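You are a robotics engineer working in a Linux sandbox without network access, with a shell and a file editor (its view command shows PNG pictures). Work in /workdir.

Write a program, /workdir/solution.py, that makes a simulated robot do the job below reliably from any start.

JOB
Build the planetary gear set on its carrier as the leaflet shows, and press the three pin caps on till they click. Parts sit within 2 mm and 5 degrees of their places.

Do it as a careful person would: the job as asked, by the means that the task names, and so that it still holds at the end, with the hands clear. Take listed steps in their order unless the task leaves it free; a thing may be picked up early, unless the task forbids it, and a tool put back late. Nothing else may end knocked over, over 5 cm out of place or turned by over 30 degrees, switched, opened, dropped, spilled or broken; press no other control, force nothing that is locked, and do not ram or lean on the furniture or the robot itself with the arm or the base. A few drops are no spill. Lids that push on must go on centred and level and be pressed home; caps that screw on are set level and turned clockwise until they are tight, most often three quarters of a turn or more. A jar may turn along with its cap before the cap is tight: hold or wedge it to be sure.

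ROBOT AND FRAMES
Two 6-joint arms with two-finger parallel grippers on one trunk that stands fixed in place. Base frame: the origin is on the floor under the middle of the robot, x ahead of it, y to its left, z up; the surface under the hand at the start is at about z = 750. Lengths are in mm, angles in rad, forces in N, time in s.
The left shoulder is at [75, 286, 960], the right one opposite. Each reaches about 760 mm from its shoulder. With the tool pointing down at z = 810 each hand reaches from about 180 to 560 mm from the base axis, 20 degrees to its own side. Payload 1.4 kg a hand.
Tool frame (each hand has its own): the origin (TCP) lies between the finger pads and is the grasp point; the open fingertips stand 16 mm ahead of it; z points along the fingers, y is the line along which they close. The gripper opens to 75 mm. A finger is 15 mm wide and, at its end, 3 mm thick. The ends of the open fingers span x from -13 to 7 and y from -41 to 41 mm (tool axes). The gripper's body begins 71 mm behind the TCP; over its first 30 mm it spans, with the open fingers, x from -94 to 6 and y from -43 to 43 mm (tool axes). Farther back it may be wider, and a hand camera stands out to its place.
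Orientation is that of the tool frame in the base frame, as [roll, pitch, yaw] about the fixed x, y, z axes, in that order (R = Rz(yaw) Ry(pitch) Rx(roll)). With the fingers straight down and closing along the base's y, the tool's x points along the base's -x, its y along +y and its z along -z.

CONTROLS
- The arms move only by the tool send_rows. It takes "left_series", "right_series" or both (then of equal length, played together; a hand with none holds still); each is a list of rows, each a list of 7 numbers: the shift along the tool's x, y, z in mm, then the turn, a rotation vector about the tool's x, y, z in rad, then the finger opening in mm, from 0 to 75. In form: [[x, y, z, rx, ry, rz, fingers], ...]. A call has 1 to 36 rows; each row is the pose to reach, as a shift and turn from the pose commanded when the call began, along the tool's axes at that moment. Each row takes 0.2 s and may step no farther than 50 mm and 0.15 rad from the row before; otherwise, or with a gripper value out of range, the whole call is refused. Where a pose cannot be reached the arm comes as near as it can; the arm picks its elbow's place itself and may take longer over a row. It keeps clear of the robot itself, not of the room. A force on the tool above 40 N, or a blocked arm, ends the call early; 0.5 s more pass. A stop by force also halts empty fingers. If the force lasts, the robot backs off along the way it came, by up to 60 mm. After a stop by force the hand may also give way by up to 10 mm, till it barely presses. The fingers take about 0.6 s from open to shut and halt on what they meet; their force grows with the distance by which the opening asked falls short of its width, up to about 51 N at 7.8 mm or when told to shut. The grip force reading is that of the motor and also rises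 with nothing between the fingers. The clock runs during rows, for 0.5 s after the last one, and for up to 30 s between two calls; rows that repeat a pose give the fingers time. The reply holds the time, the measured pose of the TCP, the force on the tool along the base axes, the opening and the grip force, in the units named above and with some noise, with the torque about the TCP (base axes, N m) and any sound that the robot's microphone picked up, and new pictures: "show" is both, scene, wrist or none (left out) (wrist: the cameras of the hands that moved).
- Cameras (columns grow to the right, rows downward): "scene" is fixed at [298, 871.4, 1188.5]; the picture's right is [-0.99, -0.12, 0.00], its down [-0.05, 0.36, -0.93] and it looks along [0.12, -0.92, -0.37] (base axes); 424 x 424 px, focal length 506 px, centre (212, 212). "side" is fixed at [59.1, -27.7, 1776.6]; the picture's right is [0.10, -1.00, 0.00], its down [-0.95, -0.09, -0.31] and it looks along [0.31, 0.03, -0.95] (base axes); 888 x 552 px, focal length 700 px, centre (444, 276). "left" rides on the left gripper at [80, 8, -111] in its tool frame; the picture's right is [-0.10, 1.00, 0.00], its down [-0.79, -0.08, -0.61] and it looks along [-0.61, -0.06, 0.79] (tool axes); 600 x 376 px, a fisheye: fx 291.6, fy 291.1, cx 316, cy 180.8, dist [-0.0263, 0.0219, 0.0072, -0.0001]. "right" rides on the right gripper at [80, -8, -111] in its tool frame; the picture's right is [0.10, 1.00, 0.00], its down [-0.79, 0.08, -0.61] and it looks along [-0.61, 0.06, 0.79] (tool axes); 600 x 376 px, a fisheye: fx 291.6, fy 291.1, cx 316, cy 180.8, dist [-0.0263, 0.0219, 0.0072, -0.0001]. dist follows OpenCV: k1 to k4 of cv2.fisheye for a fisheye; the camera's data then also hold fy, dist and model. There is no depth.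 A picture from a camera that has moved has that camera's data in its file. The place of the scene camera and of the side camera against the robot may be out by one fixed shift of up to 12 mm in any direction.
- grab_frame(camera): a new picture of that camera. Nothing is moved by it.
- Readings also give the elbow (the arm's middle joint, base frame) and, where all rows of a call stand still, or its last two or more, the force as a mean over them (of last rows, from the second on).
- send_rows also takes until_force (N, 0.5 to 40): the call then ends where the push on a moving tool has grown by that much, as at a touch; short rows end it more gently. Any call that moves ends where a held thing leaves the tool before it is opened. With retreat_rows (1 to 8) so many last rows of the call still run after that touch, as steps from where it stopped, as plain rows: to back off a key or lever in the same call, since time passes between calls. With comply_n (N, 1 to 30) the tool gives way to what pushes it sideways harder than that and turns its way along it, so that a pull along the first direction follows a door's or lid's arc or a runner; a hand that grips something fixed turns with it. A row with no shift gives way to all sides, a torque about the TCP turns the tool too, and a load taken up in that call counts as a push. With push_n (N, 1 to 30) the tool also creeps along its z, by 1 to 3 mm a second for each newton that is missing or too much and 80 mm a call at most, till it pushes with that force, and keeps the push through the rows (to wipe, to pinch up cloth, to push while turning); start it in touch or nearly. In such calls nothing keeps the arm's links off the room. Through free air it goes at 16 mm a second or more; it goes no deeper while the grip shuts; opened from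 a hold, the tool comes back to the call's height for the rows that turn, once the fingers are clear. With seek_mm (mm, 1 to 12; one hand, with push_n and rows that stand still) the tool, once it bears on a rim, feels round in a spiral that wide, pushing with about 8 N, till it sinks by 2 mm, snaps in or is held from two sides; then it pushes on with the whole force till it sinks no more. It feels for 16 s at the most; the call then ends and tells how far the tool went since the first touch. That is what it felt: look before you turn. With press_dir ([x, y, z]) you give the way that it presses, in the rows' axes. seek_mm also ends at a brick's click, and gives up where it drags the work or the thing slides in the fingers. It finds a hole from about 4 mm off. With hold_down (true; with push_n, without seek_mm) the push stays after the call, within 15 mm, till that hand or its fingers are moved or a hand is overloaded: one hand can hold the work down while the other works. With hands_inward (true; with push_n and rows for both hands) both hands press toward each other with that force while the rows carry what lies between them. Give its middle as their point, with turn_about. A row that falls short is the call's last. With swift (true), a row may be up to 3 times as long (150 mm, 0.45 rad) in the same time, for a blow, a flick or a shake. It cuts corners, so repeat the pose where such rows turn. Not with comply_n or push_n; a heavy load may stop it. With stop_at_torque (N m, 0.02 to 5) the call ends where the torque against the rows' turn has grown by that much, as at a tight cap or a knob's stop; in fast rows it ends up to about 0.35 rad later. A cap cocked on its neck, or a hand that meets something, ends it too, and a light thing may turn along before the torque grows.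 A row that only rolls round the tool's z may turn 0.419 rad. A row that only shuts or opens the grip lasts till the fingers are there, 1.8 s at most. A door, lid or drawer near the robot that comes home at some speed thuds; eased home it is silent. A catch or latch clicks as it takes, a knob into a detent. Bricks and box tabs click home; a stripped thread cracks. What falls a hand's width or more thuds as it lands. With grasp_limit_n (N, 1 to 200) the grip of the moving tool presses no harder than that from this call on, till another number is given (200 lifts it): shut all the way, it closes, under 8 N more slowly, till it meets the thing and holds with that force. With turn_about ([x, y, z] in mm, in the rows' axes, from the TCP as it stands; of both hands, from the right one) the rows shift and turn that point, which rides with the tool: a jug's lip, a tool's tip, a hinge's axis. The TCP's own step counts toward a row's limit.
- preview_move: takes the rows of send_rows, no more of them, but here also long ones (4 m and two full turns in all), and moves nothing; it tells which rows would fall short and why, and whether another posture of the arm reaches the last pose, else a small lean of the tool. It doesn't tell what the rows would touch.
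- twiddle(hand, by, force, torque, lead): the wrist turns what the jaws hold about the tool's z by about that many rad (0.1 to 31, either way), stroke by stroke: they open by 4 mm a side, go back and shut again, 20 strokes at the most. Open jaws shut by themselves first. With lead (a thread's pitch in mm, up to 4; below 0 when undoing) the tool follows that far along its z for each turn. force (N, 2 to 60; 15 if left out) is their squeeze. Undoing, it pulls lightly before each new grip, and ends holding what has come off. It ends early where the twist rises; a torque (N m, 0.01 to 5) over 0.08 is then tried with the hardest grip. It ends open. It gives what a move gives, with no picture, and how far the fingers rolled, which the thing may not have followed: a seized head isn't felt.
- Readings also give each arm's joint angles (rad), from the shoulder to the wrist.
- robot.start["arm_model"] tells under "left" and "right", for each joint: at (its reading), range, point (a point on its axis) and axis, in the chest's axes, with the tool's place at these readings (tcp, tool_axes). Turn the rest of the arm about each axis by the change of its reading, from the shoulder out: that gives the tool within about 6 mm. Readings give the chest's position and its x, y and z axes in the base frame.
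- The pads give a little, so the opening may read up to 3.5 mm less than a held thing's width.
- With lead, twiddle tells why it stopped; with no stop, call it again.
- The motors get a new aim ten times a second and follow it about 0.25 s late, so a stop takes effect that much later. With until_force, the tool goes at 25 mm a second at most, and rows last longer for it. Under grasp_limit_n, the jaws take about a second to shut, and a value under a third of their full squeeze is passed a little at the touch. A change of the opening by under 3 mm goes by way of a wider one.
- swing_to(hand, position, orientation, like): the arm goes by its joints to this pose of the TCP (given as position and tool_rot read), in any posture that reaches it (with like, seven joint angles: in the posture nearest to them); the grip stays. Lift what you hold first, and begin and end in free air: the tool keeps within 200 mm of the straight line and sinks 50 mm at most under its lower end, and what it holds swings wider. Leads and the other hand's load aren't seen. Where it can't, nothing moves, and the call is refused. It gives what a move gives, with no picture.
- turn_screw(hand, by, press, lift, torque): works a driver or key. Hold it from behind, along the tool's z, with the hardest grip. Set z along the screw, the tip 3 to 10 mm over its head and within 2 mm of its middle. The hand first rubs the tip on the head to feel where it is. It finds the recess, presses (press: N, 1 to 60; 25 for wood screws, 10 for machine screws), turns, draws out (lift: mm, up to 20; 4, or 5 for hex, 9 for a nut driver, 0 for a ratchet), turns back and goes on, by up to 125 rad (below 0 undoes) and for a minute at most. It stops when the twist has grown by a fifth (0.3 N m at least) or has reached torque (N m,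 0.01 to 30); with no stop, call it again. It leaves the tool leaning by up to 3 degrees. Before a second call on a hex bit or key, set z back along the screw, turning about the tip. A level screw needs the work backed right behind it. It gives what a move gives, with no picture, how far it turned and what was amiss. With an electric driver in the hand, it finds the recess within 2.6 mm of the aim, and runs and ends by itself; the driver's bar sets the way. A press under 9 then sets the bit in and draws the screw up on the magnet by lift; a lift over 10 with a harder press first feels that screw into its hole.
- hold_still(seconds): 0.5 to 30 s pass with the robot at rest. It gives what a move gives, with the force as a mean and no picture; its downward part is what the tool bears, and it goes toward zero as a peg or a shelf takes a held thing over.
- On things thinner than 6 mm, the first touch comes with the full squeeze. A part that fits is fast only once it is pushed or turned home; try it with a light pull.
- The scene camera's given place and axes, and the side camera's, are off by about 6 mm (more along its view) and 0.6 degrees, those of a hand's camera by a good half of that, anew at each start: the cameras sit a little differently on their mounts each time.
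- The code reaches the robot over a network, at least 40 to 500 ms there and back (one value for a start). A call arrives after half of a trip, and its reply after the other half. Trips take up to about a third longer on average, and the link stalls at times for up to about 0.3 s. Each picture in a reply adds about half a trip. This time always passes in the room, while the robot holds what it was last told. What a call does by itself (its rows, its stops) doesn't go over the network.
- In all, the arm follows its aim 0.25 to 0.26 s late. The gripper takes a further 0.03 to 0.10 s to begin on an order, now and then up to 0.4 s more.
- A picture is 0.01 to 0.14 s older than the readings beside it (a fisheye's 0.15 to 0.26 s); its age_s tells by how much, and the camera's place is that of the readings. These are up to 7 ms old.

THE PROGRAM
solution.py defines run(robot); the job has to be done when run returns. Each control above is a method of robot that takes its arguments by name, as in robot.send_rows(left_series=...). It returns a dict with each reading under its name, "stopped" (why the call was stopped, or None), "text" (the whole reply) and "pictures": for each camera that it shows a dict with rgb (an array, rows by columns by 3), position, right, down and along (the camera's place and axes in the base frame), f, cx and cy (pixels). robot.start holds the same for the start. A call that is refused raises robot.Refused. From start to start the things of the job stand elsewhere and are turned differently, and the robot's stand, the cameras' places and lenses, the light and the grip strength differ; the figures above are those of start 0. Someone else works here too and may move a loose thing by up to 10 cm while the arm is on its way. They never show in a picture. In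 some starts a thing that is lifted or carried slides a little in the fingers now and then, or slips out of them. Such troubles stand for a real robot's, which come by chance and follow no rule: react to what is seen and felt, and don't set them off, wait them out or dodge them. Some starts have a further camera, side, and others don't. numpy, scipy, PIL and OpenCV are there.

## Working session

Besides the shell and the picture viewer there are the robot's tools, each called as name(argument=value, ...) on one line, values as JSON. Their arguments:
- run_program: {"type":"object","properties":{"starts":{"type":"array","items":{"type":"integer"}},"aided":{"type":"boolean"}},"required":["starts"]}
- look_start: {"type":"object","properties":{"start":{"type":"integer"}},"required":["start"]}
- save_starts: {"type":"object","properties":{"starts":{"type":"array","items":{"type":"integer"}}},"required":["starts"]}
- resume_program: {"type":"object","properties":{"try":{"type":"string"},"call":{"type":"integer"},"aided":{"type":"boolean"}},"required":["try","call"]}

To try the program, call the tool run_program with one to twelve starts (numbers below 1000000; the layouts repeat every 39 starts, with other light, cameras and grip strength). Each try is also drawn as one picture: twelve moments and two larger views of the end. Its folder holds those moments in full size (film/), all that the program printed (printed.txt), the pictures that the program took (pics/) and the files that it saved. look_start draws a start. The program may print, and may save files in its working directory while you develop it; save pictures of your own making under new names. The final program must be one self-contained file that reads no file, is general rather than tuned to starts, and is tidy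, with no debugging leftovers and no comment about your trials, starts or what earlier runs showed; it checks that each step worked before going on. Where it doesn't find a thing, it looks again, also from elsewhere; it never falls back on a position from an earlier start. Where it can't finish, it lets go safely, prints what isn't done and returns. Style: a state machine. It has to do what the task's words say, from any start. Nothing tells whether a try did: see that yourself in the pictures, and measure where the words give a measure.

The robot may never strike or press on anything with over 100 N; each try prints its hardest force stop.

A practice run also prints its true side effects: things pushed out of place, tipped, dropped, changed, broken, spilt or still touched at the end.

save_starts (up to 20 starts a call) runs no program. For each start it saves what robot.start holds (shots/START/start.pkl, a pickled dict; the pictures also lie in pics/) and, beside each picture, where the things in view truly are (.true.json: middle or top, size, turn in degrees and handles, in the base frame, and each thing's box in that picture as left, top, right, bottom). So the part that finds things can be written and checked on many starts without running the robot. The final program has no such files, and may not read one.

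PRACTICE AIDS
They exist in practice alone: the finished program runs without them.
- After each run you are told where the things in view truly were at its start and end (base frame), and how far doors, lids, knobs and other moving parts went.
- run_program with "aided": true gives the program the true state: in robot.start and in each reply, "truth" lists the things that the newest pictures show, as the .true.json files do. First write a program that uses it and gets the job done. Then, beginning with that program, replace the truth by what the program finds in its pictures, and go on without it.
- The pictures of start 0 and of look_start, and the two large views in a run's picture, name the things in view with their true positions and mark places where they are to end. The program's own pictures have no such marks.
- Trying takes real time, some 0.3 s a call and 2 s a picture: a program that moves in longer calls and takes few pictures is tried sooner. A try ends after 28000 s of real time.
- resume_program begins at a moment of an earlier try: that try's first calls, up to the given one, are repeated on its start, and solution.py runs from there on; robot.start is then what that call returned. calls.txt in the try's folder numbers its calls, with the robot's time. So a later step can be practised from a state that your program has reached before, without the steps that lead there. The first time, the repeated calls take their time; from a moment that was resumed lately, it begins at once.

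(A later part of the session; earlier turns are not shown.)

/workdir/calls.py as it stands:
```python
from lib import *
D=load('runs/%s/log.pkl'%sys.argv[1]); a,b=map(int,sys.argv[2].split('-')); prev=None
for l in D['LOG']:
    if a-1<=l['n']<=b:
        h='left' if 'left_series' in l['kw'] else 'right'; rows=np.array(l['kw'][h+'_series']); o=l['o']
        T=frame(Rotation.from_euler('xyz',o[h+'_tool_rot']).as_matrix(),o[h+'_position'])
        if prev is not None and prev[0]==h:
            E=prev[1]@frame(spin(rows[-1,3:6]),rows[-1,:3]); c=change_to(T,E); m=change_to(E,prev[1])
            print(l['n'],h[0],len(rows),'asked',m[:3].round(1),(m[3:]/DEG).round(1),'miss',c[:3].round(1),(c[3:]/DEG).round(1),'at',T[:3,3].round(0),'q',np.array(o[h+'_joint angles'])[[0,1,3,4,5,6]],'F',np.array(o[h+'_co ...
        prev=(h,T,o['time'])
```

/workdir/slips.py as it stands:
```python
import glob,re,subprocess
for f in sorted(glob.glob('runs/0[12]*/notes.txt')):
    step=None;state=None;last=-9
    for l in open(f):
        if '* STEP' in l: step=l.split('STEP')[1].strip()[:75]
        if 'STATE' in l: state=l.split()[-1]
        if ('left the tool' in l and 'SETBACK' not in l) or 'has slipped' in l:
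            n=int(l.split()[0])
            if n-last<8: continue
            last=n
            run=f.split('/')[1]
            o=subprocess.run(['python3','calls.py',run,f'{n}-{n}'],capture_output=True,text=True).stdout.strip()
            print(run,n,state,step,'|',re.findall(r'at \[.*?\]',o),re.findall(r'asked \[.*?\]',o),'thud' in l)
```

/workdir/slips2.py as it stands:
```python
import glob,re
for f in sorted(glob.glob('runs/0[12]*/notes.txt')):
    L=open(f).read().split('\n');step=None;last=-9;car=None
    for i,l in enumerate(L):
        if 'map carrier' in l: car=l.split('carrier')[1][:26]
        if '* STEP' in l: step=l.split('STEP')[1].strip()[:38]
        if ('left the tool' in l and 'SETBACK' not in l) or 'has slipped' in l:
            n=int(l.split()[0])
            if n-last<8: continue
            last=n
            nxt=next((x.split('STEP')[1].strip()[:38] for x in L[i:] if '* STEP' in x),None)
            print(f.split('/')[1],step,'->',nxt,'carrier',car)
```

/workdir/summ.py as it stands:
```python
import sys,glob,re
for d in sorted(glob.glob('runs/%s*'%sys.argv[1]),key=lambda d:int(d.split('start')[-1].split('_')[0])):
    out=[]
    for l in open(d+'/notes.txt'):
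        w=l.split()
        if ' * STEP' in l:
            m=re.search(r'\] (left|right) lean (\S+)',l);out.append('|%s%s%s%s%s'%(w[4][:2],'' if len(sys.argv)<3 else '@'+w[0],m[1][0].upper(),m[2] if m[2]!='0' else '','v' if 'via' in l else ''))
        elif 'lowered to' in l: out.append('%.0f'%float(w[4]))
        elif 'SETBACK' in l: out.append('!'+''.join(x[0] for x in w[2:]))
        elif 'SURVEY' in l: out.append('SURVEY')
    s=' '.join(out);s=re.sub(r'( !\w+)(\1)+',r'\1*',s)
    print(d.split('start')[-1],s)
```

run_program(starts=[311,312,313,315,317,318,319,320,322,324,338,339])

```text
start 311: the program ran to its end; ended at 1796 s after 696 calls; force stops 0; side effects: none; picture: runs/027_start311/film.png
truly, at the start (base frame, mm): pinion washer middle [493.0, -169.0, 751.0], turned -104.0 degrees; needle bearing middle [368.0, 50.0, 760.0], turned 148.0 degrees; planet pinion middle [356.0, -38.0, 760.0], turned 121.0 degrees; pinion washer middle [557.0, -113.0, 751.0], turned -104.0 degrees; needle bearing middle [605.0, -256.0, 760.0], turned 37.0 degrees; planet pinion middle [613.0, 102.0, 760.0], turned 26.0 degrees; pinion washer middle [473.0, -239.0, 751.0], turned -123.0 degrees; needle bearing middle [333.0, -192.0, 760.0], turned 113.0 degrees; planet pinion middle [377.0, -369.0, 760.0], turned -34.0 degrees; sun pinion middle [338.0, 258.0, 773.0], turned -117.0 degrees; ring gear middle [556.0, 231.0, 759.0], turned -98.0 degrees; carrier spider middle [418.0, 163.0, 758.0], turned 153.0 degrees; pin cap middle [615.0, 54.0, 755.0], turned 157.0 degrees; pin cap middle [386.0, -316.0, 755.0], turned -15.0 degrees; pin cap middle [457.0, -70.0, 755.0], turned -35.0 degrees; red plug middle [360.0, -462.0, 758.0],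 turned 0.0 degrees
truly, at the end (base frame, mm): pinion washer middle [523.0, 30.0, 781.0], turned -46.0 degrees; needle bearing middle [523.0, 31.0, 792.0], turned 70.0 degrees; planet pinion middle [523.0, 31.0, 792.0], turned 126.0 degrees; pinion washer middle [467.0, 33.0, 781.0], turned -75.0 degrees; needle bearing middle [493.0, -18.0, 792.0], turned 0.0 degrees; planet pinion middle [467.0, 33.0, 792.0], turned -51.0 degrees; pinion washer middle [493.0, -18.0, 781.0], turned -57.0 degrees; needle bearing middle [467.0, 33.0, 792.0], turned 132.0 degrees; planet pinion middle [494.0, -18.0, 792.0], turned 7.0 degrees; sun pinion middle [494.0, 15.0, 805.0], turned -90.0 degrees; ring gear middle [494.0, 14.0, 789.0], turned -104.0 degrees; carrier spider middle [488.0, 19.0, 810.0], turned 148.0 degrees; pin cap middle [493.0, -18.0, 812.0], turned 86.0 degrees; pin cap middle [467.0, 33.0, 812.0], turned 49.0 degrees; pin cap middle [524.0, 30.0, 812.0], turned 14.0 degrees; red plug middle [360.0, -462.0, 758.0], turned 0.0 degrees
left to do 0 real 2565

start 312: the program ran to its end; ended at 1852 s after 648 calls; force stops 0; side effects: none; picture: runs/027_start312/film.png
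truly, at the start (base frame, mm): pinion washer middle [392.0, -83.0, 751.0], turned -99.0 degrees; needle bearing middle [504.0, -131.0, 760.0], turned -38.0 degrees; planet pinion middle [560.0, -246.0, 760.0], turned -79.0 degrees; pinion washer middle [463.0, -180.0, 751.0], turned -120.0 degrees; needle bearing middle [204.0, -126.0, 760.0], turned -5.0 degrees; planet pinion middle [211.0, -218.0, 760.0], turned -166.0 degrees; pinion washer middle [326.0, -234.0, 751.0], turned -86.0 degrees; needle bearing middle [500.0, 2.0, 760.0], turned 76.0 degrees; planet pinion middle [256.0, -78.0, 760.0], turned -106.0 degrees; sun pinion middle [239.0, 54.0, 773.0], turned -108.0 degrees; ring gear middle [416.0, 252.0, 759.0], turned 133.0 degrees; carrier spider middle [247.0, 291.0, 758.0], turned 2.0 degrees; pin cap middle [388.0, -160.0, 755.0], turned 136.0 degrees; pin cap middle [307.0, 70.0, 755.0], turned -159.0 degrees; pin cap middle [287.0, 125.0, 755.0], turned -6.0 degrees; planet carrier middle [395.0, 65.0, 786.0], turned -90.0 degrees
truly, at the end (base frame, mm): pinion washer middle [366.0, 82.0, 781.0], turned -12.0 degrees; needle bearing middle [366.0, 81.0, 792.0], turned -113.0 degrees; planet pinion middle [396.0, 32.0, 792.0], turned -64.0 degrees; pinion washer middle [424.0, 81.0, 781.0], turned -55.0 degrees; needle bearing middle [395.0, 32.0, 792.0], turned 171.0 degrees; planet pinion middle [366.0, 81.0, 792.0], turned -116.0 degrees; pinion washer middle [395.0, 32.0, 781.0], turned -73.0 degrees; needle bearing middle [423.0, 82.0, 792.0], turned 15.0 degrees; planet pinion middle [423.0, 82.0, 792.0], turned -89.0 degrees; sun pinion middle [395.0, 65.0, 805.0], turned -46.0 degrees; ring gear middle [396.0, 66.0, 789.0],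 turned 46.0 degrees; carrier spider middle [395.0, 57.0, 810.0], turned -90.0 degrees; pin cap middle [366.0, 81.0, 812.0], turned 87.0 degrees; pin cap middle [424.0, 82.0, 812.0], turned -139.0 degrees; pin cap middle [395.0, 32.0, 812.0], turned 23.0 degrees; red plug middle [260.0, -412.0, 758.0], turned 0.0 degrees
Setback: the bearing is no longer there
Setback: the fingers met something on their way round the spider
left to do 0 real 2405

start 313: the program ran to its end; ended at 1946 s after 695 calls; force stops 0; side effects: none; picture: runs/027_start313/film.png
truly, at the start (base frame, mm): pinion washer middle [380.0, 91.0, 751.0], turned -96.0 degrees; needle bearing middle [311.0, 65.0, 760.0], turned -35.0 degrees; planet pinion middle [611.0, 53.0, 760.0], turned -69.0 degrees; pinion washer middle [474.0, 32.0, 751.0], turned -108.0 degrees; needle bearing middle [356.0, 38.0, 760.0], turned 22.0 degrees; planet pinion middle [517.0, -25.0, 760.0], turned -141.0 degrees; pinion washer middle [371.0, -55.0, 751.0], turned -99.0 degrees; needle bearing middle [511.0, -136.0, 760.0], turned 100.0 degrees; planet pinion middle [351.0, 272.0, 760.0], turned -137.0 degrees; sun pinion middle [617.0, 186.0, 773.0], turned 122.0 degrees; ring gear middle [584.0, 465.0, 759.0], turned 71.0 degrees; carrier spider middle [377.0, 409.0, 758.0], turned -174.0 degrees; pin cap middle [373.0, 148.0, 755.0], turned 6.0 degrees; pin cap middle [439.0, 80.0, 755.0], turned -22.0 degrees; pin cap middle [301.0, -77.0, 755.0], turned -168.0 degrees; planet carrier middle [495.0, 165.0, 786.0], turned -90.0 degrees
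truly, at the end (base frame, mm): pinion washer middle [523.0, 182.0, 781.0], turned -26.0 degrees; needle bearing middle [466.0, 181.0, 792.0], turned -55.0 degrees; planet pinion middle [467.0, 181.0, 792.0], turned -111.0 degrees; pinion washer middle [466.0, 181.0, 781.0], turned -98.0 degrees; needle bearing middle [523.0, 182.0, 792.0], turned -40.0 degrees; planet pinion middle [523.0, 182.0, 792.0], turned -126.0 degrees; pinion washer middle [495.0, 131.0, 781.0], turned -111.0 degrees; needle bearing middle [495.0, 132.0, 792.0], turned 159.0 degrees; planet pinion middle [495.0, 132.0, 792.0], turned 131.0 degrees; sun pinion middle [495.0, 164.0, 805.0], turned 146.0 degrees; ring gear middle [496.0, 163.0, 789.0], turned 0.0 degrees; carrier spider middle [488.0, 169.0, 810.0], turned 150.0 degrees; pin cap middle [495.0, 132.0, 812.0], turned -34.0 degrees; pin cap middle [523.0, 181.0, 812.0], turned 28.0 degrees; pin cap middle [466.0, 181.0, 812.0], turned -138.0 degrees; red plug middle [360.0, -312.0, 758.0], turned 0.0 degrees
Setback: the bearing is no longer there
left to do 0 real 2621

start 315: the program ran to its end; ended at 1122 s after 449 calls; force stops 0; side effects: none; picture: runs/027_start315/film.png
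truly, at the start (base frame, mm): pinion washer middle [348.0, 1.0, 751.0], turned -83.0 degrees; needle bearing middle [262.0, 198.0, 760.0], turned 75.0 degrees; planet pinion middle [246.0, -102.0, 760.0], turned 61.0 degrees; pinion washer middle [313.0, -58.0, 751.0], turned -68.0 degrees; needle bearing middle [351.0, 127.0, 760.0], turned -10.0 degrees; planet pinion middle [515.0, -195.0, 760.0], turned 125.0 degrees; pinion washer middle [445.0, -141.0, 751.0], turned -57.0 degrees; needle bearing middle [270.0, -267.0, 760.0], turned 97.0 degrees; planet pinion middle [466.0, -55.0, 760.0], turned -37.0 degrees; sun pinion middle [313.0, 187.0, 773.0], turned -14.0 degrees; ring gear middle [501.0, 242.0, 759.0], turned -97.0 degrees; carrier spider middle [289.0, 295.0, 758.0], turned 116.0 degrees; pin cap middle [379.0, 179.0, 755.0], turned 160.0 degrees; pin cap middle [557.0, -59.0, 755.0], turned 15.0 degrees; pin cap middle [328.0, -105.0, 755.0], turned 22.0 degrees; planet carrier middle [445.0, 65.0, 786.0], turned -90.0 degrees
truly, at the end (base frame, mm): pinion washer middle [473.0, 82.0, 781.0], turned -45.0 degrees; needle bearing middle [417.0, 82.0, 792.0], turned 66.0 degrees; planet pinion middle [246.0, -102.0, 760.0], turned 61.0 degrees; pinion washer middle [417.0, 82.0, 781.0], turned -47.0 degrees; needle bearing middle [474.0, 82.0, 792.0], turned 10.0 degrees; planet pinion middle [515.0, -195.0, 760.0], turned 125.0 degrees; pinion washer middle [445.0, 33.0, 781.0], turned 144.0 degrees; needle bearing middle [322.0, 31.0, 758.0], turned 135.0 degrees; planet pinion middle [466.0, -55.0, 760.0], turned -37.0 degrees; sun pinion middle [313.0, 185.0, 773.0], turned -13.0 degrees; ring gear middle [501.0, 242.0, 759.0], turned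 -97.0 degrees; carrier spider middle [289.0, 295.0, 758.0], turned 116.0 degrees; pin cap middle [379.0, 179.0, 755.0], turned 160.0 degrees; pin cap middle [557.0, -59.0, 755.0], turned 15.0 degrees; pin cap middle [328.0, -105.0, 755.0], turned 22.0 degrees; red plug middle [310.0, -412.0, 758.0], turned 0.0 degrees
Setback: stopped in row 11 (left hand): the held thing left the tool; the commanded pose is now the measured one
Setback: the bearing has slipped out
left to do 10 real 1358

start 317: the program ran to its end; ended at 1685 s after 653 calls; force stops 0; side effects: none; picture: runs/027_start317/film.png
truly, at the start (base frame, mm): pinion washer middle [290.0, 1.0, 751.0], turned -72.0 degrees; needle bearing middle [491.0, -112.0, 760.0], turned 8.0 degrees; planet pinion middle [534.0, -33.0, 760.0], turned 99.0 degrees; pinion washer middle [449.0, -116.0, 751.0], turned -102.0 degrees; needle bearing middle [229.0, -86.0, 760.0], turned 104.0 degrees; planet pinion middle [471.0, -46.0, 760.0], turned 52.0 degrees; pinion washer middle [225.0, -170.0, 751.0], turned -73.0 degrees; needle bearing middle [478.0, -284.0, 760.0], turned 11.0 degrees; planet pinion middle [388.0, -138.0, 760.0], turned 51.0 degrees; sun pinion middle [245.0, 222.0, 773.0], turned 71.0 degrees; ring gear middle [452.0, 239.0, 759.0], turned 168.0 degrees; carrier spider middle [282.0, 313.0, 758.0], turned -174.0 degrees; pin cap middle [190.0, 85.0, 755.0], turned -114.0 degrees; pin cap middle [399.0, -57.0, 755.0], turned -139.0 degrees; pin cap middle [510.0, -172.0, 755.0], turned -1.0 degrees; red plug middle [260.0, -412.0, 758.0], turned 0.0 degrees
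truly, at the end (base frame, mm): pinion washer middle [423.0, 81.0, 781.0], turned -43.0 degrees; needle bearing middle [423.0, 81.0, 792.0], turned 43.0 degrees; planet pinion middle [423.0, 81.0, 792.0], turned 32.0 degrees; pinion washer middle [395.0, 32.0, 781.0], turned -44.0 degrees; needle bearing middle [366.0, 81.0, 792.0], turned 67.0 degrees; planet pinion middle [365.0, 81.0, 792.0], turned -79.0 degrees; pinion washer middle [366.0, 82.0, 781.0], turned 17.0 degrees; needle bearing middle [395.0, 32.0, 792.0], turned 6.0 degrees; planet pinion middle [396.0, 33.0, 792.0], turned 40.0 degrees; sun pinion middle [395.0, 65.0, 805.0], turned 106.0 degrees; ring gear middle [393.0, 66.0, 789.0], turned 81.0 degrees; carrier spider middle [387.0, 69.0, 810.0], turned 150.0 degrees; pin cap middle [423.0, 82.0, 812.0], turned -54.0 degrees; pin cap middle [366.0, 81.0, 812.0], turned -119.0 degrees; pin cap middle [395.0, 32.0, 812.0], turned 70.0 degrees; red plug middle [260.0, -412.0, 758.0], turned 0.0 degrees
Setback: the arm did not get there
left to do 0 real 2258

start 318: the program ran to its end; ended at 1835 s after 755 calls; force stops 0; side effects: none; picture: runs/027_start318/film.png
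truly, at the start (base frame, mm): pinion washer middle [488.0, -117.0, 751.0], turned -74.0 degrees; needle bearing middle [238.0, 40.0, 760.0], turned 97.0 degrees; planet pinion middle [436.0, -169.0, 760.0], turned -110.0 degrees; pinion washer middle [312.0, -197.0, 751.0], turned -83.0 degrees; needle bearing middle [353.0, 138.0, 760.0], turned 47.0 degrees; planet pinion middle [431.0, 125.0, 760.0], turned -2.0 degrees; pinion washer middle [410.0, -229.0, 751.0], turned -85.0 degrees; needle bearing middle [454.0, -73.0, 760.0], turned 62.0 degrees; planet pinion middle [508.0, -183.0, 760.0], turned 104.0 degrees; sun pinion middle [528.0, 167.0, 773.0], turned 95.0 degrees; ring gear middle [410.0, 250.0, 759.0], turned 171.0 degrees; carrier spider middle [319.0, -14.0, 758.0], turned -118.0 degrees; pin cap middle [564.0, -99.0, 755.0], turned 148.0 degrees; pin cap middle [257.0, -190.0, 755.0], turned -76.0 degrees; pin cap middle [567.0, -251.0, 755.0], turned -100.0 degrees; planet carrier middle [445.0, 15.0, 786.0], turned -90.0 degrees
truly, at the end (base frame, mm): pinion washer middle [416.0, 31.0, 781.0], turned -118.0 degrees; needle bearing middle [473.0, 31.0, 792.0], turned 81.0 degrees; planet pinion middle [473.0, 30.0, 792.0], turned -108.0 degrees; pinion washer middle [473.0, 31.0, 781.0], turned -62.0 degrees; needle bearing middle [416.0, 31.0, 792.0], turned 27.0 degrees; planet pinion middle [417.0, 31.0, 792.0], turned 37.0 degrees; pinion washer middle [445.0, -18.0, 781.0], turned 3.0 degrees; needle bearing middle [444.0, -18.0, 792.0], turned 165.0 degrees; planet pinion middle [443.0, -18.0, 792.0], turned 176.0 degrees; sun pinion middle [445.0, 15.0, 805.0], turned 83.0 degrees; ring gear middle [447.0, 16.0, 789.0], turned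 102.0 degrees; carrier spider middle [445.0, 7.0, 810.0], turned -90.0 degrees; pin cap middle [473.0, 31.0, 812.0], turned 99.0 degrees; pin cap middle [444.0, -18.0, 812.0], turned -39.0 degrees; pin cap middle [416.0, 32.0, 812.0], turned -140.0 degrees; red plug middle [310.0, -462.0, 758.0], turned 0.0 degrees
Setback: stopped in row 3 (right hand): the held thing left the tool; the commanded pose is now the measured one
Setback: stopped in row 7 (left hand): the held thing left the tool; the commanded pose is now the measured one
left to do 0 real 2565

start 319: the program ran to its end; ended at 1498 s after 619 calls; force stops 0; side effects: none; picture: runs/027_start319/film.png
truly, at the start (base frame, mm): pinion washer middle [277.0, 110.0, 751.0], turned -86.0 degrees; needle bearing middle [425.0, 75.0, 760.0], turned -13.0 degrees; planet pinion middle [483.0, 281.0, 760.0], turned -46.0 degrees; pinion washer middle [473.0, 69.0, 751.0], turned -93.0 degrees; needle bearing middle [555.0, 135.0, 760.0], turned -67.0 degrees; planet pinion middle [451.0, -26.0, 760.0], turned -21.0 degrees; pinion washer middle [422.0, -132.0, 751.0], turned -51.0 degrees; needle bearing middle [535.0, 82.0, 760.0], turned -169.0 degrees; planet pinion middle [580.0, 34.0, 760.0], turned 61.0 degrees; sun pinion middle [335.0, 327.0, 773.0], turned 72.0 degrees; ring gear middle [529.0, 451.0, 759.0], turned -17.0 degrees; carrier spider middle [351.0, 425.0, 758.0], turned -140.0 degrees; pin cap middle [583.0, 276.0, 755.0], turned -33.0 degrees; pin cap middle [309.0, 9.0, 755.0], turned 52.0 degrees; pin cap middle [332.0, 60.0, 755.0], turned -18.0 degrees; planet carrier middle [445.0, 165.0, 786.0], turned -90.0 degrees
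truly, at the end (base frame, mm): pinion washer middle [445.0, 133.0, 781.0], turned -87.0 degrees; needle bearing middle [416.0, 181.0, 792.0], turned -78.0 degrees; planet pinion middle [446.0, 133.0, 792.0], turned 169.0 degrees; pinion washer middle [473.0, 182.0, 781.0], turned -72.0 degrees; needle bearing middle [445.0, 132.0, 792.0], turned -135.0 degrees; planet pinion middle [473.0, 181.0, 792.0], turned -31.0 degrees; pinion washer middle [417.0, 182.0, 781.0], turned -3.0 degrees; needle bearing middle [473.0, 181.0, 792.0], turned -154.0 degrees; planet pinion middle [416.0, 181.0, 792.0], turned 1.0 degrees; sun pinion middle [445.0, 166.0, 805.0], turned 99.0 degrees; ring gear middle [444.0, 166.0, 789.0], turned -74.0 degrees; carrier spider middle [445.0, 157.0, 810.0], turned -90.0 degrees; pin cap middle [445.0, 132.0, 812.0], turned -114.0 degrees; pin cap middle [474.0, 182.0, 812.0], turned 113.0 degrees; pin cap middle [416.0, 182.0, 812.0], turned -8.0 degrees; red plug middle [310.0, -312.0, 758.0], turned 0.0 degrees
left to do 0 real 2154

start 320: the program ran to its end; ended at 1887 s after 711 calls; force stops 0; side effects: none; picture: runs/027_start320/film.png
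truly, at the start (base frame, mm): pinion washer middle [469.0, -116.0, 751.0], turned -82.0 degrees; needle bearing middle [481.0, -56.0, 760.0], turned -97.0 degrees; planet pinion middle [357.0, -92.0, 760.0], turned -10.0 degrees; pinion washer middle [517.0, -69.0, 751.0], turned -89.0 degrees; needle bearing middle [645.0, -169.0, 760.0], turned -81.0 degrees; planet pinion middle [615.0, 106.0, 760.0], turned -28.0 degrees; pinion washer middle [494.0, -163.0, 751.0], turned -103.0 degrees; needle bearing middle [317.0, -207.0, 760.0], turned -77.0 degrees; planet pinion middle [346.0, 8.0, 760.0], turned -118.0 degrees; sun pinion middle [340.0, 78.0, 773.0], turned -103.0 degrees; ring gear middle [463.0, 248.0, 759.0], turned 21.0 degrees; carrier spider middle [329.0, 342.0, 758.0], turned 89.0 degrees; pin cap middle [592.0, 37.0, 755.0], turned 45.0 degrees; pin cap middle [369.0, -158.0, 755.0], turned -28.0 degrees; pin cap middle [612.0, -266.0, 755.0], turned 177.0 degrees; planet carrier middle [495.0, 65.0, 786.0], turned -90.0 degrees
truly, at the end (base frame, mm): pinion washer middle [489.0, 32.0, 781.0], turned -44.0 degrees; needle bearing middle [469.0, 86.0, 792.0], turned -162.0 degrees; planet pinion middle [526.0, 77.0, 792.0], turned -31.0 degrees; pinion washer middle [470.0, 86.0, 781.0], turned -45.0 degrees; needle bearing middle [489.0, 32.0, 792.0], turned -119.0 degrees; planet pinion middle [489.0, 32.0, 792.0], turned -175.0 degrees; pinion washer middle [525.0, 76.0, 781.0], turned 34.0 degrees; needle bearing middle [526.0, 76.0, 792.0], turned -132.0 degrees; planet pinion middle [469.0, 86.0, 792.0], turned 164.0 degrees; sun pinion middle [495.0, 65.0, 805.0], turned -75.0 degrees; ring gear middle [494.0, 64.0, 789.0],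 turned -85.0 degrees; carrier spider middle [493.0, 57.0, 810.0], turned -100.0 degrees; pin cap middle [489.0, 32.0, 812.0], turned -16.0 degrees; pin cap middle [526.0, 76.0, 812.0], turned 42.0 degrees; pin cap middle [470.0, 86.0, 812.0], turned -113.0 degrees; red plug middle [360.0, -412.0, 758.0], turned 0.0 degrees
Setback: stopped in row 11 (left hand): the held thing left the tool; the commanded pose is now the measured one
Setback: stopped in row 23 (left hand): the held thing left the tool; the commanded pose is now the measured one
left to do 0 real 2670

start 322: the program ran to its end; ended at 1766 s after 722 calls; force stops 0; side effects: none; picture: runs/027_start322/film.png
truly, at the start (base frame, mm): pinion washer middle [477.0, -2.0, 751.0], turned -97.0 degrees; needle bearing middle [505.0, 301.0, 760.0], turned -79.0 degrees; planet pinion middle [247.0, -34.0, 760.0], turned 84.0 degrees; pinion washer middle [373.0, -15.0, 762.0], turned -91.0 degrees; needle bearing middle [280.0, -188.0, 760.0], turned 27.0 degrees; planet pinion middle [249.0, -130.0, 760.0], turned -160.0 degrees; pinion washer middle [508.0, -73.0, 751.0], turned -127.0 degrees; needle bearing middle [457.0, -53.0, 760.0], turned 178.0 degrees; planet pinion middle [524.0, 65.0, 760.0], turned -70.0 degrees; sun pinion middle [587.0, 164.0, 773.0], turned 157.0 degrees; ring gear middle [394.0, 400.0, 759.0], turned -4.0 degrees; carrier spider middle [263.0, 58.0, 758.0], turned 28.0 degrees; pin cap middle [580.0, 252.0, 755.0], turned -175.0 degrees; pin cap middle [300.0, 209.0, 755.0], turned -25.0 degrees; pin cap middle [457.0, -135.0, 755.0], turned -125.0 degrees; red plug middle [310.0, -312.0, 758.0], turned 0.0 degrees
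truly, at the end (base frame, mm): pinion washer middle [473.0, 181.0, 781.0], turned -67.0 degrees; needle bearing middle [445.0, 132.0, 792.0], turned 175.0 degrees; planet pinion middle [416.0, 181.0, 792.0], turned 48.0 degrees; pinion washer middle [417.0, 181.0, 781.0], turned -83.0 degrees; needle bearing middle [416.0, 181.0, 792.0], turned 14.0 degrees; planet pinion middle [446.0, 132.0, 792.0], turned 119.0 degrees; pinion washer middle [445.0, 132.0, 781.0], turned -98.0 degrees; needle bearing middle [473.0, 182.0, 792.0], turned 144.0 degrees; planet pinion middle [473.0, 182.0, 792.0], turned -71.0 degrees; sun pinion middle [445.0, 165.0, 805.0], turned -161.0 degrees; ring gear middle [445.0, 165.0, 789.0], turned -23.0 degrees; carrier spider middle [438.0, 169.0, 810.0], turned 150.0 degrees; pin cap middle [445.0, 132.0, 812.0], turned 96.0 degrees; pin cap middle [474.0, 182.0, 812.0], turned 3.0 degrees; pin cap middle [416.0, 182.0, 812.0], turned -75.0 degrees; red plug middle [310.0, -312.0, 758.0], turned 0.0 degrees
Setback: stopped in row 9 (right hand): the held thing left the tool; the commanded pose is now the measured one
Setback: stopped in row 13 (right hand): the held thing left the tool; the commanded pose is now the measured one
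left to do 0 real 2390

start 324: the program ran to its end; ended at 1872 s after 738 calls; force stops 0; side effects: none; picture: runs/027_start324/film.png
truly, at the start (base frame, mm): pinion washer middle [428.0, -91.0, 756.0], turned -90.0 degrees; needle bearing middle [477.0, -158.0, 760.0], turned -23.0 degrees; planet pinion middle [514.0, -106.0, 760.0], turned 28.0 degrees; pinion washer middle [519.0, -213.0, 751.0], turned -111.0 degrees; needle bearing middle [398.0, -40.0, 760.0], turned -52.0 degrees; planet pinion middle [312.0, -48.0, 760.0], turned -80.0 degrees; pinion washer middle [381.0, -227.0, 751.0], turned -105.0 degrees; needle bearing middle [321.0, -187.0, 760.0], turned 124.0 degrees; planet pinion middle [289.0, -136.0, 760.0], turned -173.0 degrees; sun pinion middle [342.0, 237.0, 773.0], turned 69.0 degrees; ring gear middle [550.0, 180.0, 759.0], turned -20.0 degrees; carrier spider middle [362.0, 107.0, 758.0], turned 149.0 degrees; pin cap middle [720.0, -206.0, 755.0], turned 33.0 degrees; pin cap middle [637.0, -167.0, 755.0], turned 15.0 degrees; pin cap middle [616.0, -246.0, 755.0], turned -11.0 degrees; red plug middle [360.0, -462.0, 758.0], turned 0.0 degrees
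truly, at the end (base frame, mm): pinion washer middle [524.0, 31.0, 781.0], turned -129.0 degrees; needle bearing middle [494.0, -18.0, 792.0], turned -42.0 degrees; planet pinion middle [467.0, 31.0, 792.0], turned -29.0 degrees; pinion washer middle [494.0, -18.0, 781.0], turned 177.0 degrees; needle bearing middle [524.0, 31.0, 792.0], turned -10.0 degrees; planet pinion middle [524.0, 30.0, 792.0], turned -134.0 degrees; pinion washer middle [467.0, 31.0, 781.0], turned -135.0 degrees; needle bearing middle [466.0, 31.0, 792.0], turned 32.0 degrees; planet pinion middle [494.0, -18.0, 792.0], turned 82.0 degrees; sun pinion middle [495.0, 15.0, 805.0], turned 61.0 degrees; ring gear middle [496.0, 16.0, 789.0], turned -9.0 degrees; carrier spider middle [488.0, 19.0, 810.0], turned 149.0 degrees; pin cap middle [494.0, -18.0, 812.0], turned 131.0 degrees; pin cap middle [524.0, 31.0, 812.0], turned 36.0 degrees; pin cap middle [466.0, 32.0, 812.0], turned -31.0 degrees; red plug middle [360.0, -462.0, 758.0], turned 0.0 degrees
Setback: the planet is no longer there
left to do 0 real 2681

start 338: the program ran to its end; ended at 1777 s after 700 calls; force stops 0; side effects: none; picture: runs/027_start338/film.png
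truly, at the start (base frame, mm): pinion washer middle [318.0, -40.0, 751.0], turned -100.0 degrees; needle bearing middle [517.0, -53.0, 760.0], turned 140.0 degrees; planet pinion middle [551.0, 32.0, 760.0], turned -89.0 degrees; pinion washer middle [259.0, -60.0, 751.0], turned -66.0 degrees; needle bearing middle [330.0, 150.0, 760.0], turned 170.0 degrees; planet pinion middle [436.0, -13.0, 760.0], turned -96.0 degrees; pinion washer middle [374.0, -176.0, 753.0], turned -61.0 degrees; needle bearing middle [462.0, -71.0, 760.0], turned -51.0 degrees; planet pinion middle [312.0, -175.0, 760.0], turned 164.0 degrees; sun pinion middle [264.0, 167.0, 773.0], turned 13.0 degrees; ring gear middle [458.0, 307.0, 759.0], turned -87.0 degrees; carrier spider middle [313.0, 352.0, 758.0], turned 121.0 degrees; pin cap middle [312.0, -83.0, 755.0], turned 44.0 degrees; pin cap middle [271.0, 113.0, 755.0], turned 48.0 degrees; pin cap middle [715.0, -93.0, 755.0], turned -28.0 degrees; planet carrier middle [445.0, 115.0, 786.0], turned -90.0 degrees
truly, at the end (base frame, mm): pinion washer middle [473.0, 132.0, 781.0], turned -71.0 degrees; needle bearing middle [474.0, 132.0, 792.0], turned 135.0 degrees; planet pinion middle [446.0, 82.0, 792.0], turned 159.0 degrees; pinion washer middle [445.0, 82.0, 781.0], turned -49.0 degrees; needle bearing middle [445.0, 82.0, 792.0], turned 126.0 degrees; planet pinion middle [474.0, 132.0, 792.0], turned -79.0 degrees; pinion washer middle [417.0, 132.0, 781.0], turned -61.0 degrees; needle bearing middle [416.0, 131.0, 792.0], turned -80.0 degrees; planet pinion middle [416.0, 131.0, 792.0], turned 134.0 degrees; sun pinion middle [445.0, 115.0, 805.0], turned 67.0 degrees; ring gear middle [445.0, 115.0, 789.0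], turned 154.0 degrees; carrier spider middle [438.0, 119.0, 810.0], turned 150.0 degrees; pin cap middle [474.0, 132.0, 812.0], turned 113.0 degrees; pin cap middle [417.0, 132.0, 812.0], turned 58.0 degrees; pin cap middle [445.0, 82.0, 812.0], turned -10.0 degrees; red plug middle [310.0, -362.0, 758.0], turned 0.0 degrees
Setback: stopped in row 9 (left hand): the held thing left the tool; the commanded pose is now the measured one
left to do 0 real 2340

start 339: the program ran to its end; ended at 1900 s after 717 calls; force stops 0; side effects: none; picture: runs/027_start339/film.png
truly, at the start (base frame, mm): pinion washer middle [382.0, -139.0, 751.0], turned -63.0 degrees; needle bearing middle [488.0, -204.0, 760.0], turned -116.0 degrees; planet pinion middle [387.0, -315.0, 760.0], turned 81.0 degrees; pinion washer middle [375.0, -80.0, 751.0], turned -126.0 degrees; needle bearing middle [472.0, -245.0, 760.0], turned 106.0 degrees; planet pinion middle [536.0, -304.0, 760.0], turned -172.0 degrees; pinion washer middle [443.0, -288.0, 751.0], turned -76.0 degrees; needle bearing middle [583.0, -59.0, 760.0], turned 0.0 degrees; planet pinion middle [586.0, -183.0, 760.0], turned -28.0 degrees; sun pinion middle [313.0, 6.0, 773.0], turned -147.0 degrees; ring gear middle [432.0, 168.0, 759.0], turned -160.0 degrees; carrier spider middle [454.0, 313.0, 758.0], turned 117.0 degrees; pin cap middle [648.0, 15.0, 755.0], turned -149.0 degrees; pin cap middle [643.0, -31.0, 755.0], turned -82.0 degrees; pin cap middle [526.0, -180.0, 755.0], turned -105.0 degrees; red plug middle [360.0, -462.0, 758.0], turned 0.0 degrees
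truly, at the end (base frame, mm): pinion washer middle [466.0, 31.0, 781.0], turned -44.0 degrees; needle bearing middle [523.0, 32.0, 792.0], turned -140.0 degrees; planet pinion middle [523.0, 32.0, 792.0], turned 29.0 degrees; pinion washer middle [523.0, 32.0, 781.0], turned -68.0 degrees; needle bearing middle [466.0, 31.0, 792.0], turned 66.0 degrees; planet pinion middle [465.0, 31.0, 792.0], turned 100.0 degrees; pinion washer middle [495.0, -18.0, 781.0], turned 8.0 degrees; needle bearing middle [495.0, -18.0, 792.0], turned -54.0 degrees; planet pinion middle [496.0, -18.0, 792.0], turned -20.0 degrees; sun pinion middle [494.0, 15.0, 805.0], turned -65.0 degrees; ring gear middle [494.0, 15.0, 789.0], turned -149.0 degrees; carrier spider middle [502.0, 19.0, 810.0], turned 30.0 degrees; pin cap middle [494.0, -18.0, 812.0], turned -89.0 degrees; pin cap middle [466.0, 32.0, 812.0], turned 9.0 degrees; pin cap middle [523.0, 32.0, 812.0], turned -85.0 degrees; red plug middle [360.0, -462.0, 758.0], turned 0.0 degrees
Setback: the fingers did not close on the cap
left to do 0 real 2895
```

```bash
cd /workdir; python3 summ.py 027; for s in 311 312 313 317 318 319 320 322 324 338 339; do echo == $s; grep -E "RING|turned" runs/027_start$s/notes.txt | cut -c1-170; done; sed -i "s/runs\/0\[12\]\*/runs\/027*/" slips.py slips2.py; python3 slips.py; python3 slips2.py
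```

```text
311 |waRv |waL20 -0 |waR20 -1 |waR20 1 |beL20 -1 |beR20 1 |beR20 -2 |suL20 1 |plL30 19 18 -1 |plL30 -1 |plR20 -0 |riL10 0 |spL20 0 |caL30 0 |caRv |caL10 -0 |caL30 -0
312 |waRv |waL -1 |waR10 -0 |waR10 1 |beL20 -1 |beL20 !tbinlt |beR10 -1 |beL-10 -3 |suL -0 |plL -1 |plR -0 |plR10 -2 |riL 0 |spL !tfmsotwrts |spL 0 |caL10 1 |caR10 1 |caR10 0
313 |waL -0 |waL10 -0 |waL10 -1 |beL10 -0 |beL -1 |beR10v !tbinlt |beRv |beL -2 |suL30 -0 |plL20 -1 |plL30 1 |plL 18 -1 |riL10 -1 |spL 0 |caL10 1 |caL10 -1 |caL -1
315 |waL10 0 |waL -1 |waRv |waL10 !sir1(hthtltttcpintmo |waL 0 |beL10 -0 |beL 0 |beRv !tbhso SURVEY SURVEY SURVEY SURVEY
317 |waL -1 |waR 0 |waR10 0 |beR10v |beL -2 |beL -2 |beR10 -1 |suL -1 |plR30 -1 |plR10 -2 |plR10 -1 |riL -1 |spL -0 |caR-20v !tadngt |caL-30 -0 |caL10 0 |caR10 7 0
318 |waR20 2 |waR10 -0 |waR 0 |beL10 -1 |beL -1 |beR10 -1 |suL10 -1 |plR20 -1 |plR10 !sir3(hthtltttcpintmo |plLv |plR -1 |plR10 -0 |riL -1 |spL10 1 |caL20 !sir7(hthtltttcpintmo |caR20v |caL10 0 |caR10 -1 |caR10 1
319 |waL -1 |waRv |waL -2 |waL -0 |beL10 -2 |beL -1 |beL10 0 |suL -0 |plL10 0 |plL30 -0 |plL -1 |riL -1 |spL 0 |caL 0 |caL10 1 |caL10 0
320 |waL30 !sir1(hthtltttcpintmo |waL30 !sir2(hthtltttcpintmo |waR10v |waL -0 |waL20 -0 |waL20 -0 |beL20 -2 |beL20 -1 |beR40 -1 |suL10 0 |plL20 -0 |plL10 0 |plL30 -3 |riL -2 |spL -0 |caL20 1 |caR30v |caL10 1 |caL30 -1
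322 |waL20 -1 |waRv |waL -1 |waR10v !sir9(hthtltttcpintmo |waR10v !sir1(hthtltttcpintmo |waL10 -1 |beL20 -1 |beL20 -2 |beL -1 |suL20 -1 |plL20 19 -1 |plL -2 |plL10 -2 |riL 20 0 |spL -0 |caL 1 |caRv |caL10 0 |caL20 -0
324 |waRv |waR30 0 |waR20 0 |waR -1 |beR30 -0 |beR20 -1 |beR20 -1 |suL20 -1 |plR30 0 |plL10 !tpinlt |plR20 -0 |plR -1 |riL10 0 |spL20 -0 |caR30 0 |caR20 0 |caR50v |caR20 0
338 |waL -0 |waRv |waL 0 |waL -0 |beR20v |beL -1 |beL20 -1 |beL -1 |suL -0 |plL10 -1 |plL20 -1 |plL20 -2 |riL !sir9(hthtltttcpintmo |riL -2 |spL -0 |caL 0 |caL10 2 |caR52v |caL 1
339 |waL30 0 |waL20 -1 |waR30 1 |beR40 0 |beR30 -0 |beR30 -2 |suL30 0 |plR40 0 |plR30 0 |plR30 0 |riL10 2 |spL20 -0 |caR40 1 |caR50v |caL20 !tfdncotc |caL20 8 8 8 1 |caR52v |caR30 2
== 311
427 * carrier turned -1.5
531 turned 20.0 300.0 [ 1.2  -0.61 -3.11] lead [-0.01 -1.19 -1.72] [-0.43  0.22  0.64] [-4.8  4.5 -0.2] 21.4
539 * RING [-0.08 -0.77  0.  ]
== 312
499 turned 0.0 300.0 [ 0.49  0.29 -1.77] lead [ 1.16 -0.   -1.56] [ 0.23 -0.11  0.79] [ 1.6 -0.8  2.9] 21.4
507 * RING [0.65 0.16 0.  ]
== 313
516 turned 0.0 250.00000000000003 [ 0.35 -0.3  -1.98] lead [ 0.11 -1.3  -2.28] [-0.27  0.42  0.75] [-1.4  0.4  1.6] 21.2
524 * RING [ 0.62 -1.45  0.  ]
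534 turned 0.0 310.0 [-0.01 -0.44 -3.05] lead [-1.96  2.09 -2.04] [ 0.4   0.13 -0.85] [ 5.6 -1.6  1.3] 21.2
542 * RING [-0.62 -1.51  0.  ]
552 turned 0.0 270.0 [ 1.11 -1.17 -3.01] lead [ 0.24  0.61 -2.48] [-0.11  0.67  0.93] [ 5. -2.  1.] 20.9
560 * RING [ 0.68 -0.72  0.  ]
== 317
494 turned 0.0 300.0 [ 1.08 -0.73 -2.5 ] lead [ 0.84  0.43 -2.25] [-0.07  0.27  1.24] [ 4.1 -0.3  1.4] 21.0
502 * RING [-0.95  0.71  0.  ]
== 318
517 turned 10.0 290.0 [ 0.35 -0.52 -3.7 ] lead [ 0.22 -1.04 -1.33] [-0.35  0.29  0.81] [-1.3  2.8  1.7] 21.1
525 * RING [1.4 0.6 0. ]
534 turned 10.0 350.0 [ 0.6  -1.06 -1.72] lead [ 0.17  1.44 -2.07] [ 0.67 -0.17 -0.85] [ 0.9 -1.6  1.6] 21.1
542 * RING [2.29 0.31 0.  ]
552 turned 0.0 220.0 [-0.03 -0.18 -3.97] lead [-0.39 -1.74 -2.17] [-0.74  0.19  0.9 ] [-4.9  5.   0.5] 21.4
560 * RING [2.02 0.99 0.  ]
570 turned 0.0 260.0 [ 0.91 -0.14 -2.89] lead [ 0.19  0.84 -1.34] [ 0.11 -0.47 -0.98] [ 0.1 -1.1  2.4] 21.4
578 * RING [1.86 0.92 0.  ]
== 319
483 turned 0.0 310.0 [ 0.75 -0.27 -2.71] lead [-0.54 -1.53 -1.9 ] [-0.19 -0.06  0.99] [ 0.7 -0.5  0.9] 21.4
491 * RING [-0.84  0.29  0.  ]
== 320
350 * carrier turned -10.8
543 turned 20.0 300.0 [ 0.34 -0.13 -3.52] lead [ 0.29  0.1  -1.71] [ 0.09 -0.01  1.06] [ 3.  -0.9  0.8] 21.0
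551 * RING [-0.28 -0.15  0.  ]
== 322
565 turned 0.0 310.0 [-0.06  0.2  -2.74] lead [-0.23  0.41 -1.84] [-0.17 -0.17  1.34] [ 1.9 -0.6  2.1] 21.0
573 * RING [-0.05 -0.02  0.  ]
== 324
518 turned 20.0 300.0 [ 0.7   0.83 -4.33] lead [ 0.45 -0.23 -1.98] [0.07 0.04 0.49] [ 3.1 -1.1  0.9] 21.2
526 * RING [1.88 1.46 0.  ]
536 turned 20.0 0.0 [ 1.6  -0.18 -2.24] lead [-0.14  0.44 -1.79] [-0.03  0.31 -0.41] [-4.9  2.8  0.6] 20.9
544 * RING [1.23 0.74 0.  ]
554 turned 20.0 310.0 [ 0.12  0.18 -2.91] lead [ 0.52  0.06 -1.66] [ 0.21 -0.35  0.67] [-4.2  2.5  0.8] 20.9
562 * RING [1.21 1.46 0.  ]
572 turned 20.0 350.0 [-0.84  0.63 -5.91] lead [-0.02 -0.45 -1.63] [-0.12  0.28 -0.93] [-2.4  2.4  0.3] 21.2
580 * RING [1.28 0.73 0.  ]
== 338
536 turned 0.0 310.0 [ 0.96 -1.2  -3.59] lead [-0.27  0.36 -1.99] [ 0.   -0.18  0.71] [1.  0.3 2.2] 21.0
544 * RING [-0.11  0.54  0.  ]
== 339
469 turned 29.999999999999996 300.0 [ 0.46  0.33 -3.13] lead [-1.44 -0.24 -1.89] [ 0.22 -0.42  0.8 ] [-2.9  3.2  0.8] 21.0
477 * RING [-0.21  0.13  0.  ]
027_start315 180 place 2 washer [320.33  22.08 750.34] left lean 10 pick 310 put 320 cost 3.4 | ['at [446.  26. 852.]'] ['asked [134.8  19.8  59.9]'] False
027_start315 299 set_aside 5 bearing [ 294.09 -262.46  750.  ] right lean 0 pick 10 put 50 cost 0.0 vi | ['at [316.   1. 801.]'] ['asked [ 46.6 269.3  -3.4]'] False
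027_start318 365 place 8 planet [ 505.92 -177.08  750.  ] right lean 10 pick 20 put 330 cost 0.9 | ['at [ 501. -183.  800.]'] ['asked [-92.9 219.7  66.8]'] False
027_start318 622 place 12 cap [ 254.09 -186.15  750.  ] left lean 20 pick 290 put 30 cost 4.1 | ['at [ 288. -169.  810.]'] ['asked [218.  220.4  69.3]'] False
027_start320 86 place 0 washer [526.6  -49.5  750.36] left lean 30 pick 320 put 10 cost 7.0 | ['at [522.  24. 844.]'] ['asked [  8.5 146.6  60.1]'] False
027_start320 108 place 0 washer [479.85 -98.14 750.32] left lean 30 pick 320 put 40 cost 7.3 | ['at [521.  80. 843.]'] ['asked [ 58.5 193.9  58.5]'] False
027_start322 182 set_aside 2 washer [512.57 -68.4  750.36] right lean 10 pick 30 put 50 cost 0.5 via [ | ['at [435. -35. 830.]'] ['asked [-191.4   40.9    1.6]'] False
027_start322 204 set_aside 2 washer [500.74 -66.59 750.37] right lean 10 pick 0 put 50 cost 0.2 via [3 | ['at [344. -30. 830.]'] ['asked [-178.5   40.     1.3]'] False
027_start338 487 place 10 ring [446.09 317.7  750.  ] left lean 0 pick 0 put 10 cost 0.2 | ['at [462. 308. 869.]'] ['asked [ -25.9 -202.5   76. ]'] False
027_start315 2 washer [320.33  22.08 750.34] left l -> 2 washer [377.34  32.94 749.86] left l carrier  [455.79  77.23 780.  ] 9.
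027_start315 5 bearing [ 294.09 -262.46  750.  ] ri -> None carrier  [455.79  77.23 780.  ] 9.
027_start318 8 planet [ 505.92 -177.08  750.  ] rig -> 8 planet [424.46 130.59 750.  ] left l carrier  [440.08  20.65 780.  ] 9.
027_start318 12 cap [ 254.09 -186.15  750.  ] left  -> 12 cap [560.23 -91.51 750.  ] right le carrier  [440.08  20.65 780.  ] 9.
027_start320 0 washer [526.6  -49.5  750.36] left l -> 0 washer [479.85 -98.14 750.32] left l carrier  [500.99  84.14 780.  ] 9.
027_start320 0 washer [479.85 -98.14 750.32] left l -> 0 washer [ 506.44 -144.1   750.39] rig carrier  [500.99  84.14 780.  ] 9.
027_start322 2 washer [512.57 -68.4  750.36] right  -> 2 washer [500.74 -66.59 750.37] right  carrier  [446.5  170.11 780.  ] 9.
027_start322 2 washer [500.74 -66.59 750.37] right  -> 2 washer [411.06 -33.22 749.96] left l carrier  [446.5  170.11 780.  ] 9.
027_start338 10 ring [446.09 317.7  750.  ] left le -> 10 ring [443.82 329.21 750.  ] left le carrier  [437.92 124.88 780.  ] 9.
```

```bash
cd /workdir; for s in 311 312 313 317 318 319 320 322 324 338 339; do grep -E "STEP (6|10) " runs/027_start$s/notes.txt | cut -c1-120 | sed "s/^/$s /"; done; grep "ring off" runs/027_start{318,324,313,317}/notes.txt | cut -c1-120; cat show.py; python3 show.py runs/027_start318 "ring off" 2 raw
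```

```text
311 312 * STEP 6 sun [329.19 263.1  750.  ] left lean 20 pick 350 put 320 cost 1.8 
311 490 * STEP 10 ring [548.11 241.59 750.  ] left lean 10 pick 350 put 0 cost 0.6 
312 307 * STEP 6 sun [244.88  56.4  750.  ] left lean 0 pick 310 put 310 cost 0.0 
312 459 * STEP 10 ring [420.36 255.98 750.  ] left lean 0 pick 350 put 290 cost 0.2 
313 314 * STEP 6 sun [603.23 185.51 750.  ] left lean 30 pick 350 put 340 cost 4.0 
313 478 * STEP 10 ring [570.12 463.82 750.  ] left lean 10 pick 60 put 0 cost 0.9 
317 304 * STEP 6 sun [240.8  225.97 750.  ] left lean 0 pick 340 put 310 cost 0.0 
317 453 * STEP 10 ring [448.22 246.04 750.  ] left lean 0 pick 350 put 290 cost 0.3 
318 278 * STEP 6 sun [521.8  173.93 750.  ] left lean 10 pick 340 put 320 cost 0.4 
318 475 * STEP 10 ring [401.95 255.46 750.  ] left lean 0 pick 350 put 290 cost 0.2 
319 298 * STEP 6 sun [326.03 334.88 750.  ] left lean 0 pick 10 put 350 cost 0.0 
319 442 * STEP 10 ring [516.46 463.31 750.  ] left lean 0 pick 50 put 10 cost 0.2 
320 353 * STEP 6 sun [346.23  93.52 750.  ] left lean 10 pick 320 put 280 cost 1.1 
320 502 * STEP 10 ring [464.28 266.34 750.  ] left lean 0 pick 0 put 280 cost 0.4 
322 348 * STEP 6 sun [588.85 169.65 750.  ] left lean 20 pick 350 put 340 cost 2.1 
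322 512 * STEP 10 ring [392.32 403.34 750.  ] left lean 0 pick 20 put 10 cost 0.2 
324 312 * STEP 6 sun [330.56 232.51 750.  ] left lean 20 pick 350 put 320 cost 1.8 
324 474 * STEP 10 ring [537.33 175.52 750.  ] left lean 10 pick 350 put 0 cost 0.6 
338 326 * STEP 6 sun [256.04 171.83 750.  ] left lean 0 pick 330 put 350 cost 0.0 
338 474 * STEP 10 ring [446.09 317.7  750.  ] left lean 0 pick 0 put 10 cost 0.2 
338 495 * STEP 10 ring [443.82 329.21 750.  ] left lean 0 pick 30 put 290 cost 0.4 
339 283 * STEP 6 sun [321.99  10.12 750.  ] left lean 30 pick 310 put 330 cost 4.0 
339 432 * STEP 10 ring [438.62 173.06 750.  ] left lean 10 pick 340 put 10 cost 1.2 
runs/027_start318/notes.txt:523 ring off [1.19 0.55] 0.63 0.34 [ 0.14 -0.99  0.  ]
runs/027_start318/notes.txt:525 ring off [1.42 0.71] 0.83 0.39 [-0.99 -0.14  0.  ]
runs/027_start318/notes.txt:540 ring off [1.45 0.11] 0.55 0.38 [ 0.17 -0.99  0.  ]
runs/027_start318/notes.txt:542 ring off [2.38 0.64] 0.76 0.40 [-0.99 -0.17  0.  ]
runs/027_start318/notes.txt:558 ring off [1.9  0.97] 0.60 0.41 [ 0.16 -0.99  0.  ]
runs/027_start318/notes.txt:560 ring off [2.04 0.99] 0.82 0.41 [-0.99 -0.13  0.  ]
runs/027_start318/notes.txt:576 ring off [-0.14  0.63] 0.48 0.37 [ 0.16 -0.99  0.  ]
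runs/027_start318/notes.txt:578 ring off [2.22 0.8 ] 0.78 0.43 [-0.99 -0.15  0.  ]
runs/027_start324/notes.txt:524 ring off [1.61 1.5 ] 0.77 0.45 [ 0.17 -0.99  0.  ]
runs/027_start324/notes.txt:526 ring off [2.02 0.97] 0.87 0.44 [-0.98 -0.21  0.  ]
runs/027_start324/notes.txt:542 ring off [0.96 0.79] 0.79 0.49 [ 0.17 -0.98  0.  ]
runs/027_start324/notes.txt:544 ring off [1.38 0.19] 0.90 0.41 [-0.98 -0.2   0.  ]
runs/027_start324/notes.txt:560 ring off [0.76 1.46] 0.79 0.42 [ 0.17 -0.99  0.  ]
runs/027_start324/notes.txt:562 ring off [1.36 1.05] 0.94 0.45 [-0.98 -0.2   0.  ]
runs/027_start324/notes.txt:578 ring off [0.85 0.74] 0.79 0.43 [ 0.18 -0.98  0.  ]
runs/027_start324/notes.txt:580 ring off [1.46 0.24] 0.88 0.47 [-0.98 -0.21  0.  ]
runs/027_start313/notes.txt:522 ring off [ 0.34 -1.5 ] 0.72 0.32 [ 0.47 -0.88  0.  ]
runs/027_start313/notes.txt:524 ring off [ 0.9  -1.91] 0.88 0.39 [-0.89 -0.46  0.  ]
runs/027_start313/notes.txt:540 ring off [-0.3  -1.18] 0.71 0.39 [ 0.47 -0.88  0.  ]
runs/027_start313/notes.txt:542 ring off [-0.31 -2.31] 0.87 0.37 [-0.9  -0.44  0.  ]
runs/027_start313/notes.txt:558 ring off [ 0.1  -0.76] 0.76 0.35 [ 0.45 -0.89  0.  ]
runs/027_start313/notes.txt:560 ring off [ 1.38 -1.89] 0.84 0.39 [-0.89 -0.45  0.  ]
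runs/027_start317/notes.txt:500 ring off [-0.73  0.77] 0.82 0.47 [ 0.18 -0.98  0.  ]
runs/027_start317/notes.txt:502 ring off [-0.96  0.56] 0.87 0.44 [-0.98 -0.17  0.  ]
#!/usr/bin/env python3
# show.py run [tag-substring|n:a-b] [scale] [raw]
import sys;sys.path.insert(0,'/workdir')
from lib import *
def views(run):
    d=run if '/' in run else (glob.glob(f'/workdir/runs/{run}')+glob.glob(f'/workdir/runs/{run}*'))[0]
    D=load(d+'/log.pkl');D['dir']=d;D['startno']=int(d.split('start')[-1].split('_')[0])
    if not os.path.exists(d+'/index.pkl'):
        pickle.dump({int(cv2.imread(f).sum(dtype=np.int64)):f for f in glob.glob(d+'/pics/*.png')},open(d+'/index.pkl','wb'))
    idx=pickle.load(open(d+'/index.pkl','rb'))
    D['VIEWS']=[Lazy(v,file=idx.get(v['lens'].get('sum'))) for v in D['VIEWS']];D['idx']=idx
    return D
class Lazy(dict):
    def __missing__(v,k):
        if k!='view': raise KeyError(k)
        lens=v['lens'] if 'rgb' in v['lens'] else dict(v['lens'],rgb=cv2.imread(v['file'])[...,::-1])
        return View(lens,v['tool'],v['mount'],v['opening'])
if __name__=='__main__':
    a=sys.argv;V=views(a[1])['VIEWS'];sel=a[2] if len(a)>2 else ''
    if sel.startswith('n:'):
        rs=[list(map(int,r.split('-'))) for r in sel[2:].split(',')];V=[v for v in V if any(r[0]<=v['n']<=r[-1] for r in rs)]
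    else: V=[v for v in V if sel in v['tag']]
    sc=int(a[3]) if len(a)>3 else 2;crop=(180,20,450,260) if 'full' not in a else (0,0,600,270)
    ims=[]
    for v in V[:12]:
        im=draw(v['view'],[] if 'raw' in a else v['items'],sc,crop=crop);cv2.putText(im,'%d %s'%(v['n'],v['tag']),(3,14),0,.5,(0,255,255));ims.append(im)
    print(len(V));mont(ims,'/workdir/v/a.png',cols=max(1,min(len(ims),1700//ims[0].shape[1])))
8
```

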